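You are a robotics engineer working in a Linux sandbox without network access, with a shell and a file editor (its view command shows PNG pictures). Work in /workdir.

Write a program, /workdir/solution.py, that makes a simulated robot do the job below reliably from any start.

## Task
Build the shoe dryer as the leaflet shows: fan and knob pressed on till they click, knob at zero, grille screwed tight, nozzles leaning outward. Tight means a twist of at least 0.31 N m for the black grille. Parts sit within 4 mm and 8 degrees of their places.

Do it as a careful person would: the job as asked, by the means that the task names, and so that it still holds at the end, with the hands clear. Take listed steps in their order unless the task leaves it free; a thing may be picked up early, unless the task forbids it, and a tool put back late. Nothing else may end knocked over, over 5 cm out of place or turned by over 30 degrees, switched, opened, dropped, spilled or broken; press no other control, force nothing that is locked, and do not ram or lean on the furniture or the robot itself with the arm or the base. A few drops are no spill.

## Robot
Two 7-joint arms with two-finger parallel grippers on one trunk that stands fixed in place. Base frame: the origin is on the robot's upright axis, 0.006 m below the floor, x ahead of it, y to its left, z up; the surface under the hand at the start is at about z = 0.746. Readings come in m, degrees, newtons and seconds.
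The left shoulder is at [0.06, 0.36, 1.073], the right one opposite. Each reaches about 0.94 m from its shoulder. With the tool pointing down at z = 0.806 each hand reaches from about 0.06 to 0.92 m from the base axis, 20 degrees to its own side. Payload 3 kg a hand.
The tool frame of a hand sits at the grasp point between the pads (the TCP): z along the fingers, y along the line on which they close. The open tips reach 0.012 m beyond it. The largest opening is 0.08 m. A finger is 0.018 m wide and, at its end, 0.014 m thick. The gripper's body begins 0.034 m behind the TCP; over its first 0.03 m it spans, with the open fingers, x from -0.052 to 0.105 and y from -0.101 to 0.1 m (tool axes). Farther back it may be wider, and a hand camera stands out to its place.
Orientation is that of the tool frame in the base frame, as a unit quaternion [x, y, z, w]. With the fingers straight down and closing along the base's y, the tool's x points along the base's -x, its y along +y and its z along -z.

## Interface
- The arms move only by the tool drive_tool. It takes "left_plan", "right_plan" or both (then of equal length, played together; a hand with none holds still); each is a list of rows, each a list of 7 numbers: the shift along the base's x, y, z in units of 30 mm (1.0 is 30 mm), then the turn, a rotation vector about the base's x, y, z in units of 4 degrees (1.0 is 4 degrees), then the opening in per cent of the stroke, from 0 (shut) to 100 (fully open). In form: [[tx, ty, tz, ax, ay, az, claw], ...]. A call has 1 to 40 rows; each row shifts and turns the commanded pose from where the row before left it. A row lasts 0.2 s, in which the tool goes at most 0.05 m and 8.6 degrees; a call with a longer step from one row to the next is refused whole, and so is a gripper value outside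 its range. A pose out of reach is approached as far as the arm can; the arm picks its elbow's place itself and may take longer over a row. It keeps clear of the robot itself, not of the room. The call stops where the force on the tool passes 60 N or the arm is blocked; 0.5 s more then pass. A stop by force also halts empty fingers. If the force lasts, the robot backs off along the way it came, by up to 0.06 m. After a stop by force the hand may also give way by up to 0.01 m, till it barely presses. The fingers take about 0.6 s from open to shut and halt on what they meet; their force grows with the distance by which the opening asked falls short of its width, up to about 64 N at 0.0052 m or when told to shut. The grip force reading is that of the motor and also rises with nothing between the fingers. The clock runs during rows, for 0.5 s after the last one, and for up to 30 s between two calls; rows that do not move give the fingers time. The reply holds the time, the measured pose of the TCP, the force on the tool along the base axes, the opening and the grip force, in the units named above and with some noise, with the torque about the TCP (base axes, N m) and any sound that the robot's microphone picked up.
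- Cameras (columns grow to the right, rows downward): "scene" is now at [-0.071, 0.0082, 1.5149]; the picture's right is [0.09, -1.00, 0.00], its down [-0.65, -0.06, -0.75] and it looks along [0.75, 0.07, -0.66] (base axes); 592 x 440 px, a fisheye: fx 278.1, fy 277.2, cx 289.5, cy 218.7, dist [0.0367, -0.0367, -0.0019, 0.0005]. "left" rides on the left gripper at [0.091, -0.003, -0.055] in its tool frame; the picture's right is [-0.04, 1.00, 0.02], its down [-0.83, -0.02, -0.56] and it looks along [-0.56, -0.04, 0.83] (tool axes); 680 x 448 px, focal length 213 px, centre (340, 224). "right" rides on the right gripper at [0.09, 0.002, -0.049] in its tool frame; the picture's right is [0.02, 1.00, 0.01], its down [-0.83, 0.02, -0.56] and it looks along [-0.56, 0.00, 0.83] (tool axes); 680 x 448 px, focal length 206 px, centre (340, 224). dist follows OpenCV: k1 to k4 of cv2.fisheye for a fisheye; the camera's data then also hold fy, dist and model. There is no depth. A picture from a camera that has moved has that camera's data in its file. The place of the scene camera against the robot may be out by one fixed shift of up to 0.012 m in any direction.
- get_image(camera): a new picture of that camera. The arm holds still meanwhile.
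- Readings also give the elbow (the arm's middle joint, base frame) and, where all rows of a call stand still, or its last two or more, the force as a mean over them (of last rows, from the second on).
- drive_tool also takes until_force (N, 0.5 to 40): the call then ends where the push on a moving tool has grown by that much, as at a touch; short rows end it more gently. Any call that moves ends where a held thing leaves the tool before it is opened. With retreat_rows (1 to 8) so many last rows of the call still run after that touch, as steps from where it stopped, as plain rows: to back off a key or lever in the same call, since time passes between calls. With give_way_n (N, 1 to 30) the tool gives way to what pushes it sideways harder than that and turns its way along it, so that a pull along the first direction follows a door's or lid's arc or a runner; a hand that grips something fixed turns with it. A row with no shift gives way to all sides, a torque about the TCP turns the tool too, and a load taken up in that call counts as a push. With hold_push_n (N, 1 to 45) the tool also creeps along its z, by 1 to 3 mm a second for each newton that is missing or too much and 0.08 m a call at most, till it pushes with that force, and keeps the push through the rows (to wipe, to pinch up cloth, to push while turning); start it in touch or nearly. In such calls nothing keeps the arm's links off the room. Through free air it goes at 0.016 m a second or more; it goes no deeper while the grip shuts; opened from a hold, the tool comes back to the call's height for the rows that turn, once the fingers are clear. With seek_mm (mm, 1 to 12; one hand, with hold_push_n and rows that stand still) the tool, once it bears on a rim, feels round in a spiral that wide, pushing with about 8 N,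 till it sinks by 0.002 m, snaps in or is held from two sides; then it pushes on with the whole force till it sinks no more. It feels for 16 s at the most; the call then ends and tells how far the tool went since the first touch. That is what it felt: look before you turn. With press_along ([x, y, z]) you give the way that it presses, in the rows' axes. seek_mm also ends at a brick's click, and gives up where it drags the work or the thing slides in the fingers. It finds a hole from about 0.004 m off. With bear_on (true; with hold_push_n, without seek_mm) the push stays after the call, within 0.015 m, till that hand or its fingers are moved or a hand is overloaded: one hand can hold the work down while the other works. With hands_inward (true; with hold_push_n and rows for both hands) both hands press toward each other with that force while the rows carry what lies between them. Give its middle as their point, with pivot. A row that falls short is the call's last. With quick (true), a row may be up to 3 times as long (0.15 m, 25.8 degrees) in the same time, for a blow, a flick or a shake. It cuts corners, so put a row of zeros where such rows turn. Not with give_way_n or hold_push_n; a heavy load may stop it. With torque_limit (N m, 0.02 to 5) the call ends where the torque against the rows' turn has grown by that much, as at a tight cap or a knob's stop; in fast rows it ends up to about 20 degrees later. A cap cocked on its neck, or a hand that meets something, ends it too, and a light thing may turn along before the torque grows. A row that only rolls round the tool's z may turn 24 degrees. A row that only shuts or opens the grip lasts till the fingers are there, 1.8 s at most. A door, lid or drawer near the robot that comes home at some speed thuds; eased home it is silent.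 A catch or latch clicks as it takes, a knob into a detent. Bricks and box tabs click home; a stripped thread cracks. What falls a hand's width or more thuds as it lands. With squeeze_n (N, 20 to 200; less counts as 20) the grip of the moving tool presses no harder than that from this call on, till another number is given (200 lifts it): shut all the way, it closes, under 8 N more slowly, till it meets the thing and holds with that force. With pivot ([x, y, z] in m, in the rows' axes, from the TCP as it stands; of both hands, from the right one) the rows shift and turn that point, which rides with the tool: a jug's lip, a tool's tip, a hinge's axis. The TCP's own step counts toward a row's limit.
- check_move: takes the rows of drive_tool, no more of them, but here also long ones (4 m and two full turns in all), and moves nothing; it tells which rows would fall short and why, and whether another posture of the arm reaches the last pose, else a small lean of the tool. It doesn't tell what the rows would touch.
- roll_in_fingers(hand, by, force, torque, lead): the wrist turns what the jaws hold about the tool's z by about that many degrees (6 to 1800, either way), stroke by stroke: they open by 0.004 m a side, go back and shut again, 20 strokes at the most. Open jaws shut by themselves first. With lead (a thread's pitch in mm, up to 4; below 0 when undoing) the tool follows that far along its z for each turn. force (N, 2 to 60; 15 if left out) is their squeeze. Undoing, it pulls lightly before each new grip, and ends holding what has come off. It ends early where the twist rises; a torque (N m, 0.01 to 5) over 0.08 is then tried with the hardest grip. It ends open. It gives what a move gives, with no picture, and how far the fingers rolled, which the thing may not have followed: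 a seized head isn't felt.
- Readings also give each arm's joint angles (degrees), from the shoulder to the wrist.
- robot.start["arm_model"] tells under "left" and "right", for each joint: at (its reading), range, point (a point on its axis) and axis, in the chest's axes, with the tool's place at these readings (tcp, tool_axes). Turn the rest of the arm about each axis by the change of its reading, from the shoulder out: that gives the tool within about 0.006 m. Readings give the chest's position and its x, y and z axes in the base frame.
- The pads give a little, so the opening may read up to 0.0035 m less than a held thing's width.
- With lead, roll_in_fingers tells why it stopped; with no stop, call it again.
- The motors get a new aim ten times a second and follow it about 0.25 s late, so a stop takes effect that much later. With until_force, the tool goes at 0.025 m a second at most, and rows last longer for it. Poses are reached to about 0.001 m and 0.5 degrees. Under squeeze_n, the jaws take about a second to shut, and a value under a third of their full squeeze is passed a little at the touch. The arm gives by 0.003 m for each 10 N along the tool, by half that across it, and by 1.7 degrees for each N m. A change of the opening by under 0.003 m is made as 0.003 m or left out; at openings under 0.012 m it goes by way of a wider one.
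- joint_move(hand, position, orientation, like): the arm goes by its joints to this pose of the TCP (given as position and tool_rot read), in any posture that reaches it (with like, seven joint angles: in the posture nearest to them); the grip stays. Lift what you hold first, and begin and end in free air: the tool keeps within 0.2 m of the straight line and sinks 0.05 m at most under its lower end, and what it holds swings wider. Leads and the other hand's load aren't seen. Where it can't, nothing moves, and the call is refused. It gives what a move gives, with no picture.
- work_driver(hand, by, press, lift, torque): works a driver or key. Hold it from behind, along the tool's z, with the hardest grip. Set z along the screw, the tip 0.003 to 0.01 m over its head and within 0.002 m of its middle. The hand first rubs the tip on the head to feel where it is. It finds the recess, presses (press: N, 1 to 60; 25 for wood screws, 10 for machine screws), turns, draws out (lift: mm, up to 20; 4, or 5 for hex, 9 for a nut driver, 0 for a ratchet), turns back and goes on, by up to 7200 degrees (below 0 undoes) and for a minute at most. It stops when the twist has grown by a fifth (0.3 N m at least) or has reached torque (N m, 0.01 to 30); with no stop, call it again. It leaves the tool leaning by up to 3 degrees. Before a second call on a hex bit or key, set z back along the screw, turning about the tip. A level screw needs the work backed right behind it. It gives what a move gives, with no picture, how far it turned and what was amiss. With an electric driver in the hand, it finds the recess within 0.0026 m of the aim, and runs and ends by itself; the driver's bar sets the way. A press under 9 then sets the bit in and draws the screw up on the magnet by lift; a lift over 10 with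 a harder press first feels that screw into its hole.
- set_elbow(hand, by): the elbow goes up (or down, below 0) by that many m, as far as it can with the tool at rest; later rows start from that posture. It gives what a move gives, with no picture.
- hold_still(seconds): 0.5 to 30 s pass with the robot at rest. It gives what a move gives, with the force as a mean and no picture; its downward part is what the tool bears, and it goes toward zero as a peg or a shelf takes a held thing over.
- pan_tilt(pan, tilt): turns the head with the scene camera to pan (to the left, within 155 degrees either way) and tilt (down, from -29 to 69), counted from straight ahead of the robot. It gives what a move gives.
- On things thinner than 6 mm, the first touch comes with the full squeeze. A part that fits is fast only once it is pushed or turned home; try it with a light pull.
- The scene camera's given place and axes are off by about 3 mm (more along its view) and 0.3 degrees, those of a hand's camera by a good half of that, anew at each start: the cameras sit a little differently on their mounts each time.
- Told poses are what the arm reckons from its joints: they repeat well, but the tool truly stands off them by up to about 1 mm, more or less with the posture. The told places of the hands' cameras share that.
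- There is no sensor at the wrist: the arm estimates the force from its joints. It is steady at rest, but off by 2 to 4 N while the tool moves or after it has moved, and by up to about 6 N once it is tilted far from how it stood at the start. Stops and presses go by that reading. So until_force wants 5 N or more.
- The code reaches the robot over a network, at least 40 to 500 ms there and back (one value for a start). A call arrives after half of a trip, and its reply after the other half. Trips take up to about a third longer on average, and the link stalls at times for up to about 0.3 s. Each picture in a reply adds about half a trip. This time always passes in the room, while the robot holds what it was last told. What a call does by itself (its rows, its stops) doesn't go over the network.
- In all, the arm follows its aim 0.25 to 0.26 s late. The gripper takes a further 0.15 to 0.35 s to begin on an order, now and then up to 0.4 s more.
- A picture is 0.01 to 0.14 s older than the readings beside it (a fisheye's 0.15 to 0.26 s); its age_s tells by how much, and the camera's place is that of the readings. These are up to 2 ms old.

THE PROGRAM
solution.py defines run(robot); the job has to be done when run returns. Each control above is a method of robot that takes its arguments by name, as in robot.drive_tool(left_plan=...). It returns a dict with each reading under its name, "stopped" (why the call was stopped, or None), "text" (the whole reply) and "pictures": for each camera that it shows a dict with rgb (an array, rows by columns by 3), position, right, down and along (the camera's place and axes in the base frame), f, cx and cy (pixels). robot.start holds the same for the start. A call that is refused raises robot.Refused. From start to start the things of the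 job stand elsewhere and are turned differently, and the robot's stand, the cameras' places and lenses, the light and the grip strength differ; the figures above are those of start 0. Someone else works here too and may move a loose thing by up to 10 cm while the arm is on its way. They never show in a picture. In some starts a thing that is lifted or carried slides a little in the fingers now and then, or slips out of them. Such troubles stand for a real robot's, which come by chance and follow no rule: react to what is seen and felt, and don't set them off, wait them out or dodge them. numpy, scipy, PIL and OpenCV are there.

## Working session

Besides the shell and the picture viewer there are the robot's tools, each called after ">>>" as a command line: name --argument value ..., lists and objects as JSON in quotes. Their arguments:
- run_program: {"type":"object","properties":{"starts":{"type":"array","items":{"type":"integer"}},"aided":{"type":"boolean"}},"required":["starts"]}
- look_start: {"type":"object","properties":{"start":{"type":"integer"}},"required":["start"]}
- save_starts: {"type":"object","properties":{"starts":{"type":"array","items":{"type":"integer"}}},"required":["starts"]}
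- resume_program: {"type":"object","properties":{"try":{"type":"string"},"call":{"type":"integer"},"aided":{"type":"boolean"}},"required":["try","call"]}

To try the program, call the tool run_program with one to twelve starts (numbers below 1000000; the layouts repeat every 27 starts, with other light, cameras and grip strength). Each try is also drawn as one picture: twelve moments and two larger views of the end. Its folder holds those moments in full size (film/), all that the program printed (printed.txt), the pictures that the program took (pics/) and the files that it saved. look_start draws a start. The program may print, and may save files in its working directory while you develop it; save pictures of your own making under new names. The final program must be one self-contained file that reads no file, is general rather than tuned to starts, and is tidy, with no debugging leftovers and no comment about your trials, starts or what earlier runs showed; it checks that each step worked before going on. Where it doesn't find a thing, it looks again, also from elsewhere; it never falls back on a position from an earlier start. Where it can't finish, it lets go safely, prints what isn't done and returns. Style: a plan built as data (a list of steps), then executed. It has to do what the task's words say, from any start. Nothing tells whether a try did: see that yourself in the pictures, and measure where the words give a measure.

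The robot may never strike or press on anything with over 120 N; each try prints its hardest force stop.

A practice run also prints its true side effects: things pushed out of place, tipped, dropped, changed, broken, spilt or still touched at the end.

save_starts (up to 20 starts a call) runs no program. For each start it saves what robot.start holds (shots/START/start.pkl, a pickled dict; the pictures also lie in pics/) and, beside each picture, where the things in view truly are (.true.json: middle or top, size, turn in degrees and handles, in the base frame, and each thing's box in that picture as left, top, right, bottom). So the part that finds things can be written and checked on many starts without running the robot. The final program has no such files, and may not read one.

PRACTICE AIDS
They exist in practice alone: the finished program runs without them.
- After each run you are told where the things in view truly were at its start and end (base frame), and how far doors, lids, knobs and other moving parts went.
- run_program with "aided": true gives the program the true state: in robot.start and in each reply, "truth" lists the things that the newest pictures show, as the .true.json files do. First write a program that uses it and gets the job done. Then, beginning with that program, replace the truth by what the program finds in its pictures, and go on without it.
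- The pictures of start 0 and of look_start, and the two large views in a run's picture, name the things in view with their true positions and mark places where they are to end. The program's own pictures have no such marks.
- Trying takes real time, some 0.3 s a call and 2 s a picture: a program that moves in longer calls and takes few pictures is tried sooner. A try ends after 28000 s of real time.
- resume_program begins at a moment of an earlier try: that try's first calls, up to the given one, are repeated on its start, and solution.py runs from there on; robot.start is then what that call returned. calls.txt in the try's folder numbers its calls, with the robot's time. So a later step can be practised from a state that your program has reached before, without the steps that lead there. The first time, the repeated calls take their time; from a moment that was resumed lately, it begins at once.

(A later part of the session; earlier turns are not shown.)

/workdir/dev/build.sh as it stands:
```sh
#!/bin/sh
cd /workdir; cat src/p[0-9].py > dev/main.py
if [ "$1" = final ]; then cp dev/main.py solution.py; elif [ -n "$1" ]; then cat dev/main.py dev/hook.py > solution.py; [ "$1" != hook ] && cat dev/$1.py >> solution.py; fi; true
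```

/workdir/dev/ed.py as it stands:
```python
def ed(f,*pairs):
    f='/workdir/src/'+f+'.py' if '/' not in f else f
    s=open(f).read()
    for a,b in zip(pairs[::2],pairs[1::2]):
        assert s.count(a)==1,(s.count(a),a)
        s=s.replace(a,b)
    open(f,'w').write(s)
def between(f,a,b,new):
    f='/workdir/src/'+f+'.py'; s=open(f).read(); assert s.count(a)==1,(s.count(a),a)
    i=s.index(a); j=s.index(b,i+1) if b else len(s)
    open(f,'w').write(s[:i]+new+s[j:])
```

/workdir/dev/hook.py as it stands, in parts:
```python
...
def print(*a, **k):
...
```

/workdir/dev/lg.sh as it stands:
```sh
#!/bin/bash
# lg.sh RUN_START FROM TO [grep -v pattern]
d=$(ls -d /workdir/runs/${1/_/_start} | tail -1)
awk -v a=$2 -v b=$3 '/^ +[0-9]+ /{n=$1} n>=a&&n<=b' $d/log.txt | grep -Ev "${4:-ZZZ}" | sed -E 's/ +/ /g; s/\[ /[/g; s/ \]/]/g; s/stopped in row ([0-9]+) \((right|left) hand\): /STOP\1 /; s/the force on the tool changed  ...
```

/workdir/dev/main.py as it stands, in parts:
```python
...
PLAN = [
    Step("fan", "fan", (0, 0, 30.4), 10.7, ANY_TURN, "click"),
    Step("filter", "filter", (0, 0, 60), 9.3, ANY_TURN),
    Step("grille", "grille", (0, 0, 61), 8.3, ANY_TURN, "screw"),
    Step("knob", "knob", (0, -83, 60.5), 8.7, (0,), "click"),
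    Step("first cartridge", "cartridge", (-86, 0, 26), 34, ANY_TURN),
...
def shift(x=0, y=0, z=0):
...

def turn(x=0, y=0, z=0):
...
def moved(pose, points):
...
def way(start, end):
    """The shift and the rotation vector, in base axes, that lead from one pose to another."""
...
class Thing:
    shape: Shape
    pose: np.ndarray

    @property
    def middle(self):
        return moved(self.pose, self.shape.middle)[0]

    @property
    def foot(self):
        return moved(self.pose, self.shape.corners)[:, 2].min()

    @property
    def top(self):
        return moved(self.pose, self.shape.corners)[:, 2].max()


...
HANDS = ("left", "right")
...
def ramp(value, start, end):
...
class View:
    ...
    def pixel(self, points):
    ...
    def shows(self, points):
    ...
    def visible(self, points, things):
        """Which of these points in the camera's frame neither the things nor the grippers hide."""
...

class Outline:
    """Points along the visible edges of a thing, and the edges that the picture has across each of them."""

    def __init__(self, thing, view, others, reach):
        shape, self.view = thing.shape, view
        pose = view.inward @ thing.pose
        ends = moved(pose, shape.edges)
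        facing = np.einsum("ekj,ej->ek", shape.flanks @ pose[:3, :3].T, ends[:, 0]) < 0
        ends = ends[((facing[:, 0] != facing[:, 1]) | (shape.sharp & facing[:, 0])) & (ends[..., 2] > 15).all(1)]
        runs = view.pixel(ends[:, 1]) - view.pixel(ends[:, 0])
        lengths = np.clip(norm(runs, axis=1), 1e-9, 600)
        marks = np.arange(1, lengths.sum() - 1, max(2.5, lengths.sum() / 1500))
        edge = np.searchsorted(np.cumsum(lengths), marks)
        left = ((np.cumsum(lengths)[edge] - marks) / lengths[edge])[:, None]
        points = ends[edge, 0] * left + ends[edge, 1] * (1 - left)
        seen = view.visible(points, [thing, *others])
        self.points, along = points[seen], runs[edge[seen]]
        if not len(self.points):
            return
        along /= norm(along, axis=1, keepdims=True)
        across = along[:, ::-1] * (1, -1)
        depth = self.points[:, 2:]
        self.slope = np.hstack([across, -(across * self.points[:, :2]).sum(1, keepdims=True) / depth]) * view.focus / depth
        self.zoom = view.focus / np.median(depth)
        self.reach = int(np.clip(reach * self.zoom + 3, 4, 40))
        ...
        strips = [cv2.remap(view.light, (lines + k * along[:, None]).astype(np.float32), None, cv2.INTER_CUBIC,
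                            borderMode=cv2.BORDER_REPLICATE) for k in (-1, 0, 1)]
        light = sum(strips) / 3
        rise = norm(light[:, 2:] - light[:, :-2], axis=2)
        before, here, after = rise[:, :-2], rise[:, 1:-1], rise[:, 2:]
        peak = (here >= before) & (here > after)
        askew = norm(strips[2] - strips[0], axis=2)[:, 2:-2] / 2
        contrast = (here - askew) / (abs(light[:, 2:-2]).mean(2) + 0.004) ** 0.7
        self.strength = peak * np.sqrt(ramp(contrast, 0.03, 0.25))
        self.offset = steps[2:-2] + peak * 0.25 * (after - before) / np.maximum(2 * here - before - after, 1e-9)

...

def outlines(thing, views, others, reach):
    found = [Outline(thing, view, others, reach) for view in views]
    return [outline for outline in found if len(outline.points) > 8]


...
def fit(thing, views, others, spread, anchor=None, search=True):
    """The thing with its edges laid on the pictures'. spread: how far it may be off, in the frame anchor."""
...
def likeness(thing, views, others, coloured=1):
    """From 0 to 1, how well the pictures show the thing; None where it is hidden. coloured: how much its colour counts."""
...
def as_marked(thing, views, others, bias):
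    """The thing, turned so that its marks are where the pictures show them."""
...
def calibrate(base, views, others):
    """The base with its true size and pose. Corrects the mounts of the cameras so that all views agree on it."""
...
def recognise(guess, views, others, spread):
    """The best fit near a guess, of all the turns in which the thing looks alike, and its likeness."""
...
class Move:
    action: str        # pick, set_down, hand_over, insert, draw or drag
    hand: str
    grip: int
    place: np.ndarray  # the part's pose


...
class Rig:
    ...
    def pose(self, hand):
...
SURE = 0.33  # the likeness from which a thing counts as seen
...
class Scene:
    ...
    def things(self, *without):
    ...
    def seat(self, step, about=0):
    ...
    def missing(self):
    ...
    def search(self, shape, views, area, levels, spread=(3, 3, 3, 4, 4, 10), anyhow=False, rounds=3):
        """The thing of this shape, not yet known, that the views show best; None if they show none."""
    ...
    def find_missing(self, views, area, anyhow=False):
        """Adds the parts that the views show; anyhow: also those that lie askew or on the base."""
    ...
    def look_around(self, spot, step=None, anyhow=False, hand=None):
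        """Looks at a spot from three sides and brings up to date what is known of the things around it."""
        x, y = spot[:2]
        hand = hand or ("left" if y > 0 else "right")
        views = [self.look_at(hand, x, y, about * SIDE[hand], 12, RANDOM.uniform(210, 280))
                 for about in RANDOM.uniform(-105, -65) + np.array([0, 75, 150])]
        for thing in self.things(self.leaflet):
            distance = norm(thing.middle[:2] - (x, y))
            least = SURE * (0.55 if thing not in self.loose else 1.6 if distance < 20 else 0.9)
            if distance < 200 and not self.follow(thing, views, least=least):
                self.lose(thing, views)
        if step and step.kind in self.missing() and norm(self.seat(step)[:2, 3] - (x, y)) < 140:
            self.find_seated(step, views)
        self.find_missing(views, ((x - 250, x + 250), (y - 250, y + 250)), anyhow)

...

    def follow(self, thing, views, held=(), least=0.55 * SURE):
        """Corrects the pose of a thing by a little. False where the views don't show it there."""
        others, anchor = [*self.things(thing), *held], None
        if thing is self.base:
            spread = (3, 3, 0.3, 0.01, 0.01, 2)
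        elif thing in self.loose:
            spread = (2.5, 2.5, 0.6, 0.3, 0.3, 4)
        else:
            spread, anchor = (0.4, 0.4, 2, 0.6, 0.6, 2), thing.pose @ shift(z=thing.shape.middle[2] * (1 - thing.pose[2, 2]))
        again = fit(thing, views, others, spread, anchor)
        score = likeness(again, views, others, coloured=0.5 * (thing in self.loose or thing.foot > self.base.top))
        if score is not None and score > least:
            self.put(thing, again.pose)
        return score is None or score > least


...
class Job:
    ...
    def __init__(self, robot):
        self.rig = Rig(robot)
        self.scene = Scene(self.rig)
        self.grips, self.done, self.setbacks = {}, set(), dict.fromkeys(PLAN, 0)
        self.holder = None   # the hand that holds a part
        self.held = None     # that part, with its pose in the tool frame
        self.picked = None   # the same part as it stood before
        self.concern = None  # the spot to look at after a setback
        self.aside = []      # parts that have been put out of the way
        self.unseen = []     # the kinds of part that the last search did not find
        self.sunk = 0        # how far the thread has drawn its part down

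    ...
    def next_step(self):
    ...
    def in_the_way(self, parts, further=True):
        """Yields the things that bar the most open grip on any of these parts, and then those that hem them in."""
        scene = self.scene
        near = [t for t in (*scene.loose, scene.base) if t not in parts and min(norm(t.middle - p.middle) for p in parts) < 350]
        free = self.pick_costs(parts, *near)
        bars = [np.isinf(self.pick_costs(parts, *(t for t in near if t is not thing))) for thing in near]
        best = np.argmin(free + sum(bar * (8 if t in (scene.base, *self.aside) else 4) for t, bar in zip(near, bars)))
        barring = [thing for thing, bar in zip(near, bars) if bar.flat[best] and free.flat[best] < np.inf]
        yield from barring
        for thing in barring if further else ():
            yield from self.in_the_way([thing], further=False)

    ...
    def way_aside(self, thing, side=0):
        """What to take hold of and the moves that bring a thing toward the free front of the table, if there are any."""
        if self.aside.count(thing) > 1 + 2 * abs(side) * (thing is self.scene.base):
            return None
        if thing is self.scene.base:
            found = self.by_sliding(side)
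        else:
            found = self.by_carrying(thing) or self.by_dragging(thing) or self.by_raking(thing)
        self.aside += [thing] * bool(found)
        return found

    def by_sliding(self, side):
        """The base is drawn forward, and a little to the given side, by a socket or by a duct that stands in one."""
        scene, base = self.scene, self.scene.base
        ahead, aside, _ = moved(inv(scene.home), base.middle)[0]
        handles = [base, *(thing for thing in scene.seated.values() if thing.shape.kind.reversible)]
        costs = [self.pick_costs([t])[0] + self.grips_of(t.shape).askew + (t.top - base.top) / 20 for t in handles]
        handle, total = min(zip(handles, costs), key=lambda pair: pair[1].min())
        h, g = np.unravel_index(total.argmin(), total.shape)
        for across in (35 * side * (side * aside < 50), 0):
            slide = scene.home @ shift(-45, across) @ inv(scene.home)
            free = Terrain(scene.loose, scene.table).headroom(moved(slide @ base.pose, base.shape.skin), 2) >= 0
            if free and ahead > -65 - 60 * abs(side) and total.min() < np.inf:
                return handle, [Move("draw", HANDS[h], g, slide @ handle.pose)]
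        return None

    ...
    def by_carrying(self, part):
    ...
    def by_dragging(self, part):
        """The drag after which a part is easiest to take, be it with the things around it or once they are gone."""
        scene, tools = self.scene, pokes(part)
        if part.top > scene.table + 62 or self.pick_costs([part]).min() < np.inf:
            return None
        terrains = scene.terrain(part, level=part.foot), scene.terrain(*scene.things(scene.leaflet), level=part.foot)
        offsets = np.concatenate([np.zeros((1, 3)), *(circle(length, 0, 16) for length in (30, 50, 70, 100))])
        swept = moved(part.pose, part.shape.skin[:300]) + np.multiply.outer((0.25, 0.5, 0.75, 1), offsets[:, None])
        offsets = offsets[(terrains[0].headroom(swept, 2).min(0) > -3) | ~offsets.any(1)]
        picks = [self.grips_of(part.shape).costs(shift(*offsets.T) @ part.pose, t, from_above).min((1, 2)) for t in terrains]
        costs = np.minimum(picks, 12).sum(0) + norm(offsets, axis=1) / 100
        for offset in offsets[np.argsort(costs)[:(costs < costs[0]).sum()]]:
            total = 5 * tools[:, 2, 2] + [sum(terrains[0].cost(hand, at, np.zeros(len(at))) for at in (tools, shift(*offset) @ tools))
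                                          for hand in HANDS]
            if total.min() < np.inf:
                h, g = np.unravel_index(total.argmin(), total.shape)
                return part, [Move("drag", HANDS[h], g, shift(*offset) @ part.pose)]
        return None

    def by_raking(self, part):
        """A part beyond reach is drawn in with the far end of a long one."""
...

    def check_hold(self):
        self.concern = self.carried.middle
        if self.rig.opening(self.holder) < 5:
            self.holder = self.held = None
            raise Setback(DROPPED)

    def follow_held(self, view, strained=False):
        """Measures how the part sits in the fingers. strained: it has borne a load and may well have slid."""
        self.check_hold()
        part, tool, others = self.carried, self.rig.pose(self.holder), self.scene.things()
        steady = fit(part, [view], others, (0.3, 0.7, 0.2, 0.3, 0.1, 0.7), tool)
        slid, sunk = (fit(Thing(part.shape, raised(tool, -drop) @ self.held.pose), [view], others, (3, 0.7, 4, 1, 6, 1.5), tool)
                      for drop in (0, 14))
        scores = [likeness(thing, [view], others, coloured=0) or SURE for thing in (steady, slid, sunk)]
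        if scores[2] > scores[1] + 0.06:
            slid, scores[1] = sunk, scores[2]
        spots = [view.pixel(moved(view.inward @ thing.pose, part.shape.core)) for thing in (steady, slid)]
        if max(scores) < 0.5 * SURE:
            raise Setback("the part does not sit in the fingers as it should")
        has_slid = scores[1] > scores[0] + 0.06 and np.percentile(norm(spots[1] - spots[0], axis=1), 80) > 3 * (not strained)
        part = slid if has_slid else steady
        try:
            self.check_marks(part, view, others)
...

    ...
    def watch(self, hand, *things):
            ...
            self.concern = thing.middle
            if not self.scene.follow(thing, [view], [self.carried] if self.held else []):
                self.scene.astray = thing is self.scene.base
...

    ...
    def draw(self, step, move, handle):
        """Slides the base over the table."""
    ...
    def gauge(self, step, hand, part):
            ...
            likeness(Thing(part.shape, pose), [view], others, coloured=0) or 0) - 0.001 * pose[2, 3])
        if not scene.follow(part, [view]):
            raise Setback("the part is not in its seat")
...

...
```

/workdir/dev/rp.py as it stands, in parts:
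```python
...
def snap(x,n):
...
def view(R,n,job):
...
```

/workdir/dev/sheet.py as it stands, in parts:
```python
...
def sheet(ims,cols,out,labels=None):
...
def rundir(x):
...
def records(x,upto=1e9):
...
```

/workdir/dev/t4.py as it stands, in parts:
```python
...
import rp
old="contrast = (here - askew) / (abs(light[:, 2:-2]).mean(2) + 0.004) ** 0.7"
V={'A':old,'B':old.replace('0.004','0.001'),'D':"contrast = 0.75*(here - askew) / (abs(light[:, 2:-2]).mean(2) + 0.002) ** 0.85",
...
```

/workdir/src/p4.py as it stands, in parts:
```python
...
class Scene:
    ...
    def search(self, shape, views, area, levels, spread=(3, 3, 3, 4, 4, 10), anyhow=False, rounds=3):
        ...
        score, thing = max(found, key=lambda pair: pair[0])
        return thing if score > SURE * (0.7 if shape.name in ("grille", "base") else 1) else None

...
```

```bash
cd /workdir/dev && cat > e1.py <<'E'
from ed import *
between('p4','''        if self.aside.count(thing) > 1 + 2''','''    def by_sliding''','''        is_base = thing is self.scene.base
        found = self.by_sliding(side) if is_base else self.by_carrying(thing) or self.by_dragging(thing)
        if not found or self.aside.count((thing, found[1][-1].action)) > 1 + 2 * abs(side) * is_base:
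            return None
        self.aside.append((thing, found[1][-1].action))
        return found

''')
ed('p4','''t in (scene.base, *self.aside)''','''t in (scene.base, *dict(self.aside))''',
'''# parts that have been put out of the way''','''# the things that have been put out of the way, each with the action''',
'''                return part, [Move("drag", HANDS[h], g, shift(*offset) @ part.pose)]
        return None
''','''                return part, [Move("drag", HANDS[h], g, shift(*offset) @ part.pose)]
        return self.by_raking(part)
''','''    def check_hold(self):
''','''    @property
    def least(self):
        """The likeness wanted of a close picture. It sinks for a step that keeps failing, as it may in deep shadow."""
        return SURE * (0.55 - 0.35 * ramp(self.setbacks[self.next_step()], 1, 5))

    def check_hold(self):
''','''max(scores) < 0.5 * SURE''','''max(scores) < 0.9 * self.least''',
'''[self.carried] if self.held else []):''','''[self.carried] if self.held else [], self.least):''',
'''if not scene.follow(part, [view]):''','''if not scene.follow(part, [view], [], self.least):''',
'''self.follow(thing, views, least=least)''','''self.follow(thing, views, [], least)''',
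'''def follow(self, thing, views, held=(), least=0.55 * SURE):''','''def follow(self, thing, views, held, least):''')
ed('p2','contrast = (here - askew) / (abs(light[:, 2:-2]).mean(2) + 0.004) ** 0.7','contrast = (here - askew) / (abs(light[:, 2:-2]).mean(2) + 0.0015) ** 0.8',
'ramp(contrast, 0.03, 0.25)','ramp(contrast, 0.037, 0.31)')
ed('p3','# pick, set_down, hand_over, insert, draw or drag','# pick, set_down, hand_over, insert, draw, drag or rake')
E
python3 e1.py; ./build.sh; a=$(grep "STEP knob" ../runs/063_start143/log.txt | sed 's/.*call \([0-9]*\).*/\1/'); b=$(grep "STEP first cartridge" ../runs/063_start143/log.txt | sed 's/.*call \([0-9]*\).*/\1/'); W=130 ./lg.sh 063_143 $((a+14)) $b | grep -v travel; cat sv.py | head -40
```

```text
 228 t392 R approach/reach/drive 1 [2. 0.1 -16.9] -> [578.4 275.5 778.4] F [1.5 -2.3 1.6] Tz 0.15 w35.0 E21
 229 t394 R approach/lower/drive 4 [1.2 -0.5 -18.3] until_force=6 -> [578.7 274.5 760.1] F [1.4 -1.2 3.2] Tz 0.2 w35.0 E20
 short -0.2
 230 img right approach/watch/look
 follow knob 0.62 [0.2 0.1 0.1 0. 0. -0.3] 
 231 t395 R take_hold/reach/drive 1 [0.4 0.1 0.1] -> [579.8 274.6 760.3] F [1.1 -1.8 1.9] Tz 0.15 w35.0 E20
 233 t399 R take_hold/close_on/grip 1 [0. 0. 0.] -> [579.7 274.9 760.3] F [1. -1.5 1.2] Tz 0.13 w25.0 E20
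 234 img right lifts_alone/watch/look
 held knob 0.66 0.26 [-0.1 -0.1 -0.1 -0.2 0. -1.] 
 235 t401 R lifts_alone/reach/drive 3 [0. 0.1 17.] -> [579.2 275. 777.2] F [0. -0.5 -0.3] Tz -0.16 w25.0 E21
 237 img right lifts_alone/watch/look
 held knob 0.68 0.28 [-0.1 0. -0.1 -0.1 0. -0.] 
 LOAD 1.6 stays 0.36 knob free foot 6.2 []
 242 img right insert/watch/look
 held knob 0.71 0.31 [-0. 0.3 -0. -0.1 -0. -0.2] 
 follow base 0.69 [0.3 -0.6 -0.2 -0. -0. -0.1] 
 243 t412 R insert/reach/drive 2 [0.2 -0.2 -19.3] -> [612. -9.9 823.3] F [0.5 -1.1 0.4] Tz 0.13 w25.0 E41
 244 img right insert/watch/look
 held knob 0.69 0.32 [-0.1 0.1 -0.1 -0.2 -0. -0.8] 
 follow base 0.59 [0.1 0. -0.1 -0. -0. -0.] 
 245 t414 R insert/reach/drive 1 [0.2 0. -0.2] -> [612.3 -10.2 823.1] F [1.1 -0.7 -0.9] Tz 0.01 w25.0 E41
 246 t416 R goes_in/lower/drive 5 [0. -0. -20.2] until_force=6 -> [612.3 -10.2 816.7] F [1.3 -0.9 0.9] Tz 0.03 w24.9 E42 STOP3 for
 short 14.0
 247 t420 R insert/goes_in/push 3 [0. 0. 0.] hold_push_n=7.1 seek_mm=4 -> [611.6 -10.2 810.6] F [-0.2 -1.3 2.9] Tz -0.03 w24.9 E43
 248 t421 R insert/goes_in/bear 1 [-0.1 -0. 1.] -> [611.6 -10.3 810.6] F [0. -1.2 3.] Tz -0.03 w24.9 E42
 249 t422 R insert/goes_in/bear 1 [-0.1 -0. 1.] -> [611.3 -10.3 811.5] F [0.2 -1. 1.7] Tz -0.06 w24.9 E43
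 250 t423 R release/lift_off/grip 1 [0. 0. 0.] -> [611.4 -10.2 811.6] F [0.3 -0.9 1.6] Tz -0.06 w34.9 E43
 251 t424 R lift_off/back_out/drive 3 [0. -0.2 35.1] -> [611.7 -11. 847.2] F [0. -1.3 -1.2] Tz -0.24 w34.9 E42
 252 img right gauge/watch/look
 follow base 0.7 [0.1 -0. 0. -0. -0. 0.1] 
 follow knob 0.64 [-0. -0. 0.4 0.2 -0.1 -0.7] 
 gauge 0.3
 255 img right approach/watch/look
 follow base 0.62 [-0.2 0.2 -0.1 -0. -0. 0.1] 
 follow knob 0.81 [0. 0.1 0.2 0. -0.2 -0.2] 
 256 t433 R approach/reach/drive 1 [-0.2 0.2 -16.8] -> [610.9 -11.2 840.1] F [0.9 -0.2 1.6] Tz 0.11 w0.0 E46
 257 t435 R approach/lower/drive 4 [0. 0.2 -18.] until_force=6 -> [610.9 -10.7 822.2] F [-0.2 1.3 3.4] Tz 0.08 w0.0 E47
 short 0.3
 258 img right approach/watch/look
 follow base 0.63 [-0. -0.1 0. -0. -0. 0.] 
 follow knob 0.81 [-0. 0.1 0.8 -0.1 0. 0.] 
 259 t436 R click/bear 1 [-0.1 0.1 -3.4] -> [610.8 -10.7 822.1] F [-2.8 0. 10.2] Tz 0.09 w0.0 E46
 260 t437 R click/bear 1 [-0.3 0. -1.7] -> [610.8 -10.7 822.1] F [-3.8 -0.9 12.7] Tz 0.08 w0.0 E47
 261 t438 R click/bear 1 [-0.4 -0.1 -1.] -> [610.7 -10.7 822.] F [-2.2 -0.2 13.8] Tz 0.08 w0.0 E47
 262 t439 R click/bear 1 [-0.2 0. -0.7] -> [610.7 -10.7 822.] F [-3. -0.5 16.1] Tz 0.09 w0.0 E47
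 263 t440 R click/bear 1 [-0.3 -0. -0.1] -> [610.7 -10.7 822.] F [-2.8 -0.5 15.8] Tz 0.08 w0.0 E47
 264 t441 R click/bear 1 [-0.3 -0. -0.2] -> [610.7 -10.7 822.] F [-2.8 -0.5 15.5] Tz 0.08 w0.0 E47
 265 t442 R click/bear 1 [-0.3 -0. -4.2] -> [610.4 -10.8 821.2] F [-3.2 -3.2 22.7] Tz 0.12 w0.0 E47 heard: snap
 266 t443 R click/bear 1 [-0.3 -0.2 -2.3] -> [610.4 -10.7 821.2] F [-5. -2.9 27.8] Tz 0.11 w0.0 E46
 267 t444 R click/bear 1 [-0.5 -0.2 -1.] -> [610.4 -10.7 821.2] F [-5.3 -3. 29.2] Tz 0.09 w0.0 E47
 268 t445 R click/bear 1 [-0.5 -0.2 -0.6] -> [610.3 -10.6 821.2] F [-3. -2. 29.1] Tz 0.09 w0.0 E46
 269 t446 R click/bear 1 [-0.3 -0.1 -0.7] -> [610.4 -10.6 821.2] F [-3.5 -2.2 30.5] Tz 0.1 w0.0 E46
 270 t447 R click/bear 1 [-0.4 -0.2 -0.3] -> [610.3 -10.6 821.2] F [-1. -1. 30.1] Tz 0.11 w0.0 E47
 271 t448 R click/lift_off/bear 1 [-0.2 -0.1 7.4] -> [610.3 -10.6 821.2] F [4.5 2.6 16.1] Tz 0.15 w0.0 E47
 272 t449 R click/lift_off/bear 1 [0.3 0.2 3.8] -> [609.3 -11. 821.2] F [5.2 3.3 8.6] Tz 0.1 w0.0 E47
 273 t450 R click/lift_off/bear 1 [0.3 0.3 1.8] -> [609.2 -11. 821.2] F [3.9 1.2 7.5] Tz 0.1 w0.0 E47
 274 t451 R click/lift_off/bear 1 [0.2 0.1 1.5] -> [608. -11.8 821.4] F [2.1 1.5 4.6] Tz 0.08 w0.0 E47
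 275 t452 R click/lift_off/bear 1 [0.1 0.1 0.8] -> [607.5 -11.2 821.4] F [0.3 -0.5 3.7] Tz 0.05 w0.0 E47
 276 t453 R click/lift_off/grip 1 [0. 0. 0.] -> [607.7 -11.8 821.1] F [0.9 0.8 2.1] Tz 0.05 w10.0 E47
 277 t455 R lift_off/back_out/drive 3 [-0.2 -0.3 25.1] -> [607.7 -12. 846.3] F [1.2 -0.1 -1.9] Tz -0.16 w10.0 E45
== STEP first cartridge 0 call 277 t 454.6 cpu 84
 ROUTE cartridge [644. -334.8 768.6] pick right g148 lean0 insert right g148 lean0
"""sv.py RUN_S... : replays the survey's search for parts"""
from rp import *
from rp import _H,_tn,_err
import re
def load(x):
    ns=[int(l.split()[0]) for l in open(rundir(x)+'/log.txt') if 'survey/look_at/look' in l][-12:]
    first=min(k for k in (int(f.split('snap')[1][:-4]) for f in glob.glob(rundir(x)+'/snap*.pkl')) if k>=ns[-1])
    j=snap(x,first); R=records(x,ns[-1]); vs=[view(R,n,j) for n in ns]; sc=j.scene; sc.loose=[]; sc.seated={}
    T={}
    for v in vs:
        for t in v.truth or []: T[t['name'],tuple(np.round(t['centre'],2))]=t
    _H.truth=list(T.values()); sc.base=calibrate(Thing(sc.base.shape,max(sc.home@turn(z=(0,90,180,270)),key=lambda p:p[:3,0]@sc.base.pose[:3,0])),vs,[])
    sc.shapes={k:Shape(k,sc.base.shape.scale) for k in KINDS}
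    return sc,vs
def off(t):
    c=[x for x in _H.truth if _tn(t.shape.name) in x['name']]
    return min([norm(np.array(x['centre'])*1000-t.middle) for x in c]+[999])
def go(x):
    sc,vs=load(x); X,Y,_=sc.base.middle; o=x
    for rep in range(int(os.environ.get('N',2))):
        sc.loose=[]; t0=time.time(); sc.find_missing(vs,((X-350,X+400),(Y-650,Y+650)))
        o+=' | %.0fs'%(time.time()-t0)+''.join(' MISS '+m for m in sc.missing())
        for t in sc.loose:
            s=likeness(t,vs,sc.things(t))
            if off(t)>4: o+=' BAD %s %.0f %s'%(t.shape.name,off(t),s and round(s,2))
    return o
if __name__=='__main__':
    from multiprocessing import Pool
    for r in Pool(2).imap(go,sys.argv[1:]): print(r,flush=True)
```

```bash
cd /workdir/dev && cat > kn.py <<'E'
from rp import *
for x in sys.argv[1:]:
    L_=open(rundir(x)+'/log.txt').read().split('\n')
    st=[(l,int(l.split('call ')[1].split()[0])) for l in L_ if l.startswith('== STEP')]
    a=[c for l,c in st if 'STEP knob' in l][0]; b=[c for l,c in st if 'first cartridge' in l][0]
    ims=[(int(l.split()[0]),l.split()[3]) for l in L_ if ' img ' in l]
    g=[n for n,c in ims if a<n<=b and 'gauge' in c][0]
    ns=[n for n,c in ims if g<=n<=b]
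    j=snap(x,b); R=records(x); s=j.scene; k=s.seated['knob']; step=PLAN[3]; o=x+' kept %.1f'%way(s.seat(step),k.pose)[5]
    for n in ns:
        v=view(R,n,j); t=as_marked(fit(k,[v],s.things(k),(.4,.4,2,.6,.6,2)),[v],s.things(k),lambda tw:0); o+=' %d:%.1f'%(n,way(s.seat(step),t.pose)[5])
    j=snap(x,10**6); s=j.scene; k=s.seated['knob']; vs=[view(R,n,j) for n,c in ims[-3:]]; s.follow(s.base,vs,[],.1)
    t=as_marked(fit(k,vs,s.things(k),(.4,.4,2,.6,.6,2)),vs,s.things(k),lambda tw:0); o+=' end:%.1f'%way(s.seat(step),t.pose)[5]
    print(o,'seek' if any('seek' in l and a<int(l.split()[0])<b for l in L_ if 'seek' in l) else '',flush=True)
E
python3 kn.py 063_135 063_136 063_137 063_138 063_141 063_142 063_143 063_144 063_145 063_146; grep -l "set_pointer" ../runs/0[456]*/log.txt | wc -l
```

```text
063_135 kept -1.3 206:7.9 217:6.5 220:6.3 227:-0.6 229:-1.5 232:-1.4 end:-1.8 seek
063_136 kept -0.3 262:-0.6 274:-0.6 277:-0.7 end:-1.3 seek
063_137 kept 1.8 262:2.5 264:2.1 267:1.5 end:2.9 
063_138 kept -2.4 191:-3.0 202:-2.4 207:-2.8 end:-2.9 seek
063_141 kept -0.1 235:-0.6 238:-0.2 242:0.2 end:-0.1 
063_142 kept 1.5 230:1.7 end:-0.2 
063_143 kept -3.6 252:-4.7 255:-4.2 258:-3.3 end:-5.2 seek
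063_144 kept -0.1 209:0.7 220:-0.3 223:-0.2 end:-0.8 
063_145 kept -0.8 229:-1.3 231:0.2 234:-1.3 end:0.2 
063_146 kept -0.1 247:0.6 249:0.9 253:0.1 end:-0.3 seek
2
```

```bash
cd /workdir/dev && python3 -c "
from ed import *
ed('p4','abs(error) < 7 - tries_left','abs(error) < 5.5 - tries_left')" && ./build.sh && cat > sv2.py <<'E'
from rp import *
def go(x):
    ns=[int(l.split()[0]) for l in open(rundir(x)+'/log.txt') if 'survey/look_at/look' in l][-12:]
    first=min(k for k in (int(f.split('snap')[1][:-4]) for f in glob.glob(rundir(x)+'/snap*.pkl')) if k>=ns[-1])
    j=snap(x,first); R=records(x,ns[-1]); vs=[view(R,n,j) for n in ns]; sc=j.scene; old=sc.loose; sc.seated={}; sc.astray=False
    sc.base=calibrate(Thing(sc.base.shape,max(sc.home@turn(z=(0,90,180,270)),key=lambda p:p[:3,0]@sc.base.pose[:3,0])),vs,[])
    X,Y,_=sc.base.middle; o=x+' %.4f/%.4f %.1f/%.1f'%(sc.base.shape.scale,old[0].shape.scale,sc.base.pose[2,3],sc.table)
    sc.loose=[]; t0=time.time(); sc.find_missing(vs,((X-350,X+400),(Y-650,Y+650)))
    o+=' | %.0fs'%(time.time()-t0)+''.join(' MISS '+m for m in sc.missing())
    for t in sc.loose:
        d=min([norm(t.middle-u.middle) for u in old if u.shape.name==t.shape.name]+[999])
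        if d>3 and t.shape.name!='fan': o+=' BAD %s %.0f'%(t.shape.name,d)
    for k in ('grille','short duct'):
        f=sc.search(sc.shapes[k],vs,((X-350,X+400),(Y-650,Y+650)),[sc.table,sc.table+8],anyhow=True)
        if f: o+=' PHANTOM %s %s %.2f'%(k,f.middle.round(),likeness(f,vs,sc.things()))
    return o
if __name__=='__main__':
    from multiprocessing import Pool
    for r in Pool(2).imap(go,sys.argv[1:]): print(r,flush=True)
E
timeout 570 python3 sv2.py 063_140 063_139 051_117 063_144 063_142 049_86 049_87 063_146 051_122 051_125
```

```text
063_140 0.9953/0.9953 740.7/740.7 | 30s PHANTOM grille [426. 532. 771.] 0.37
063_139 0.9597/0.9597 733.4/733.4 | 42s PHANTOM grille [1085. -285.  751.] 0.46
051_117 0.9469/0.9469 750.6/750.6 | 85s PHANTOM grille [310. -29. 790.] 0.54
063_144 0.9469/0.9469 750.5/750.5 | 81s PHANTOM grille [1000.   89.  793.] 0.44 PHANTOM short duct [997. 763. 771.] 0.37
063_142 0.9575/0.9575 741.9/741.9 | 27s PHANTOM grille [1062.  657.  792.] 0.52 PHANTOM short duct [1103.  672.  759.] 0.37
049_86 0.9968/0.9968 740.9/740.9 | 63s PHANTOM grille [1115.   32.  760.] 0.44
049_87 0.9546/0.9547 750.2/750.2 | 60s PHANTOM grille [908. 349. 789.] 0.42 PHANTOM short duct [913. 354. 775.] 0.32
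063_146 0.9255/0.9256 741.9/741.9 | 46s PHANTOM grille [1024.  613.  747.] 0.26
051_122 0.9698/0.9698 745.1/745.1 | 37s PHANTOM grille [307. -15. 787.] 0.48
051_125 0.9340/0.9340 739.8/739.8 | 45s PHANTOM grille [1114.  435.  770.] 0.42
```

```bash
cd /workdir/dev && cat > sv3.py <<'E'
from rp import *
import rp
src=open('main.py').read(); new=src[src.index('class Outline'):src.index('def outlines')]
old=new.replace('0.0015) ** 0.8','0.004) ** 0.7').replace('0.037, 0.31','0.03, 0.25')
def go(x):
    ns=[int(l.split()[0]) for l in open(rundir(x)+'/log.txt') if 'survey/look_at/look' in l][-12:]
    first=min(k for k in (int(f.split('snap')[1][:-4]) for f in glob.glob(rundir(x)+'/snap*.pkl')) if k>=ns[-1])
    j=snap(x,first); R=records(x,ns[-1]); vs=[view(R,n,j) for n in ns]; sc=j.scene; sc.seated={}; sc.astray=False
    sc.base=calibrate(Thing(sc.base.shape,max(sc.home@turn(z=(0,90,180,270)),key=lambda p:p[:3,0]@sc.base.pose[:3,0])),vs,[])
    X,Y,_=sc.base.middle; o=x; real=[t for t in sc.loose if t.shape.name=='grille'][0]; ims=[]
    for name,code in (('old',old),('new',new)):
        exec(code,rp.__dict__)
        o+=' | %s real %.2f'%(name,recognise(real,vs,sc.things(real),(1,1,1,1,1,1))[0])
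        for anyhow in (0,1):
            f=sc.search(sc.shapes['grille'],vs,((X-350,X+400),(Y-650,Y+650)),[sc.table,sc.table+8],anyhow=anyhow)
            if f:
                o+=' P%d %s %.2f'%(anyhow,f.middle.round(),recognise(f,vs,sc.things(),(1,1,1,1,1,1))[0])
                if name=='new' and anyhow:
                    w=sorted((v for v in vs if v.shows(moved(v.inward,f.middle))[0]),key=lambda v:norm(v.told[:3,3]-f.middle))
                    o+=' n%d'%len(w); ims=[draw(v,[f],crop=f,size=220,pad=40,others=sc.things()) for v in w[:2]]
    return o,ims
if __name__=='__main__':
    from multiprocessing import Pool
    I=[];Lb=[]
    for r,ims in Pool(2).imap(go,sys.argv[1:]): print(r,flush=True); I+=ims; Lb+=[r[:7]]*len(ims)
    if I: sheet(I,6,'a',Lb)
E
timeout 570 python3 sv3.py 063_140 063_139 051_117 063_144 063_142 049_86 049_87 051_122 051_125
```

```text
063_140 | old real 0.59 P0 [409. 535. 769.] 0.32 P1 [408. 533. 770.] 0.32 | new real 0.62 P0 [407. 532. 770.] 0.36 P1 [397. 544. 773.] 0.41 n4
063_139 | old real 0.53 P1 [1068. -356.  764.] 0.36 | new real 0.55 P1 [1064. -386.  765.] 0.29 n8
051_117 | old real 0.45 P1 [288.  60. 782.] 0.47 | new real 0.50 P1 [309. -14. 790.] 0.56 n4
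063_144 | old real 0.37 P1 [314. -62. 795.] 0.16 | new real 0.41 P0 [999. 811. 773.] 0.46 P1 [303. -78. 785.] 0.18 n5
063_142 | old real 0.57 P1 [1069.  630.  788.] 0.56 | new real 0.62 P0 [1101.  747.  758.] 0.30 P1 [1059.  643.  796.] 0.53 n6
049_86 | old real 0.49 P0 [480. 597. 757.] 0.32 P1 [1128.  -46.  762.] 0.47 | new real 0.52 P0 [467. 583. 760.] 0.31 P1 [1139.  -79.  768.] 0.58 n8
049_87 | old real 0.31 P0 [1130.  728.  747.] 0.16 P1 [907. 357. 791.] 0.50 | new real 0.42 P0 [1105.  745.  742.] 0.29 P1 [918. 325. 781.] 0.25 n10
051_122 | old real 0.48 P1 [310. -83. 786.] 0.49 | new real 0.53 P1 [310. -24. 789.] 0.50 n4
051_125 | old real 0.54 P1 [1058.  623.  764.] 0.31 | new real 0.58 P1 [1092.  622.  770.] 0.27 n5
```

View /workdir/view/a.png

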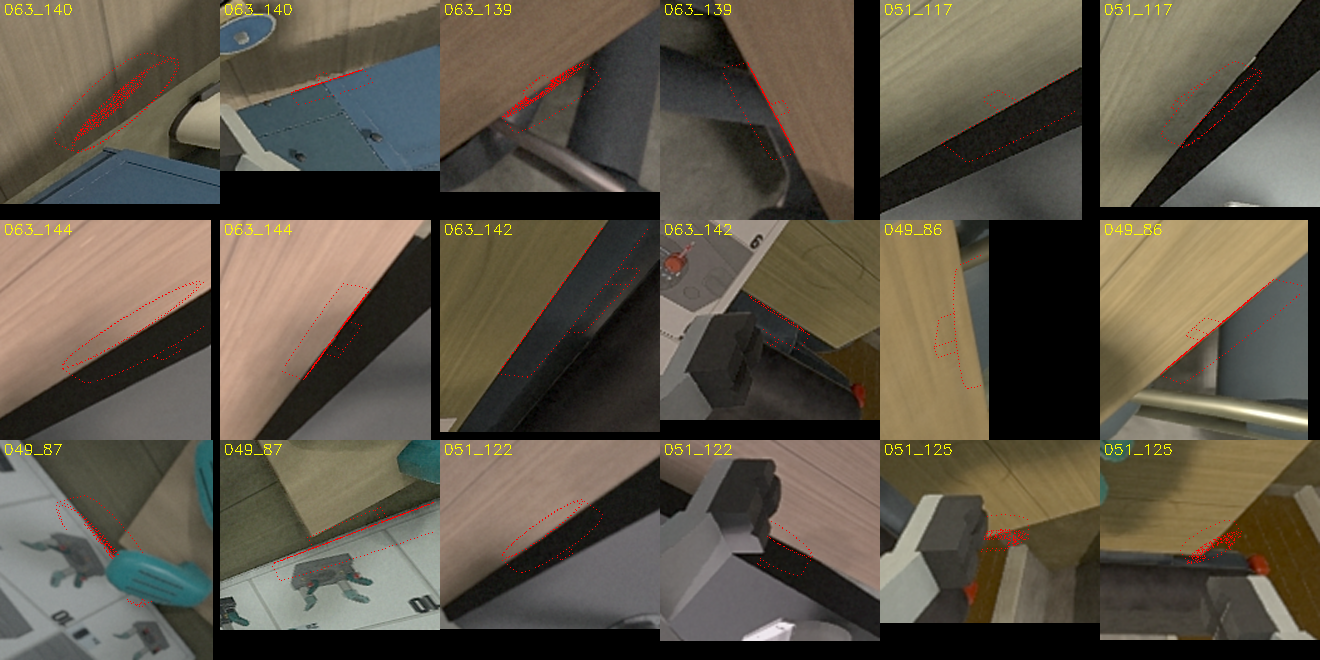

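```bash
cd /workdir/dev && python3 - <<'E'
from ed import *
ed('p2','''        seen = view.visible(points, [thing, *others])
        self.points, along''','''        seen = np.flatnonzero(view.visible(points, [thing, *others]))
        seen = seen[np.unique(view.pixel(points[seen]) // 2 @ (1, 1000), return_index=True)[1]]  # each spot counts once
        self.points, along''')
E
./build.sh; sed -i "s/(('old',old),('new',new))/(('new',new),('new',new))/" sv3.py; timeout 570 python3 sv3.py 063_140 063_139 051_117 063_144 063_142 049_86 049_87 051_122 051_125
```

```text
063_140 | new real 0.65 | new real 0.65
063_139 | new real 0.57 P1 [426. 217. 786.] 0.25 n4 | new real 0.57
051_117 | new real 0.52 P1 [308.  -5. 791.] 0.31 n4 | new real 0.53 P1 [306. -52. 791.] 0.29 n3
063_144 | new real 0.44 P1 [951. 785. 806.] 0.35 n5 | new real 0.44 P1 [311. -66. 801.] 0.27 n5
063_142 | new real 0.64 P0 [1100.  687.  756.] 0.13 P1 [1068.  611.  792.] 0.45 n6 | new real 0.64 P1 [1067.  640.  790.] 0.49 n6
049_86 | new real 0.55 P1 [1128.  -37.  784.] 0.36 n7 | new real 0.55 P1 [1122.   -3.  779.] 0.23 n7
049_87 | new real 0.45 P1 [1093.  -78.  800.] 0.34 n9 | new real 0.46 P1 [903. 326. 801.] 0.27 n10
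051_122 | new real 0.55 P1 [ 297. -130.  791.] 0.28 n4 | new real 0.55 P1 [ 302. -169.  791.] 0.28 n4
051_125 | new real 0.59 P0 [703. 446. 737.] 0.23 P1 [338. 263. 784.] 0.30 n5 | new real 0.59 P1 [1083.  624.  770.] 0.24 n5
```

```bash
cd /workdir/dev && python3 - <<'E'
from ed import *
s=open('/workdir/src/p4.py').read()
if '("grille", "base")' in s: ed('p4','(0.7 if shape.name in ("grille", "base") else 1)','(0.7 if shape.name == "base" else 1)')
E
./build.sh; sed -i 's/^V={.*/V={"N":old,/; s/^.E.:.*/}/' t4.py; python3 t4.py | cut -c1-80; timeout 500 python3 sv2.py 063_140 051_117 063_144 063_142 049_87 063_146 051_125 063_137
```

```text
063_140 224 grille mean 50 noise 1.0 | N 0.26/0.05
063_140 493 grille mean 46 noise 1.0 | N 0.20/0.04
063_140 195 grille mean 51 noise 1.1 | N 0.28/0.05
063_144 115 grille mean 65 noise 1.8 | N 0.33/0.10
063_139 159 grille mean 46 noise 2.0 | N 0.30/0.10
051_117 216 grille mean 65 noise 2.7 | N 0.36/0.13
049_86 224 grille mean 86 noise 0.9 | N 0.43/0.09
049_87 152 grille mean 80 noise 1.7 | N 0.01/0.01
049_90 146 grille mean 68 noise 1.2 | N 0.44/0.09
063_142 136 grille mean 51 noise 1.5 | N 0.48/0.14
049_90 539 short duct mean 105 noise 1.7 | N 0.10/0.10
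046_95 541 short duct mean 95 noise 1.6 | N 0.53/0.18
063_146 525 short duct mean 81 noise 1.6 | N 0.54/0.22
051_117 525 short duct mean 81 noise 2.8 | N 0.00/0.03
049_87 402 base mean 72 noise 1.6 | N 0.39/0.07
063_140 0.9953/0.9953 740.7/740.7 | 33s
051_117 0.9469/0.9469 750.8/750.6 | 89s
063_144 0.9470/0.9469 750.5/750.5 | 89s
063_142 0.9575/0.9575 741.9/741.9 | 33s PHANTOM grille [1065.  666.  788.] 0.41 PHANTOM short duct [1101.  675.  760.] 0.33
049_87 0.9547/0.9547 750.1/750.2 | 56s PHANTOM short duct [917. 347. 773.] 0.31
063_146 0.9255/0.9256 741.8/741.9 | 43s
051_125 0.9338/0.9340 739.9/739.8 | 39s
063_137 0.9291/0.9291 742.5/742.5 | 34s
```

```bash
cd /workdir/dev && ./build.sh hook && cp -r ../src ../src_bak_063 && rm -f ../runs/04[0-5]*/rec.pkl && rm -rf ../runs/04[0-9]*/pics ../runs/05*/pics; df -h /workdir | tail -1
```

```text
/dev/vda        252G   35G   47G  43% /
```

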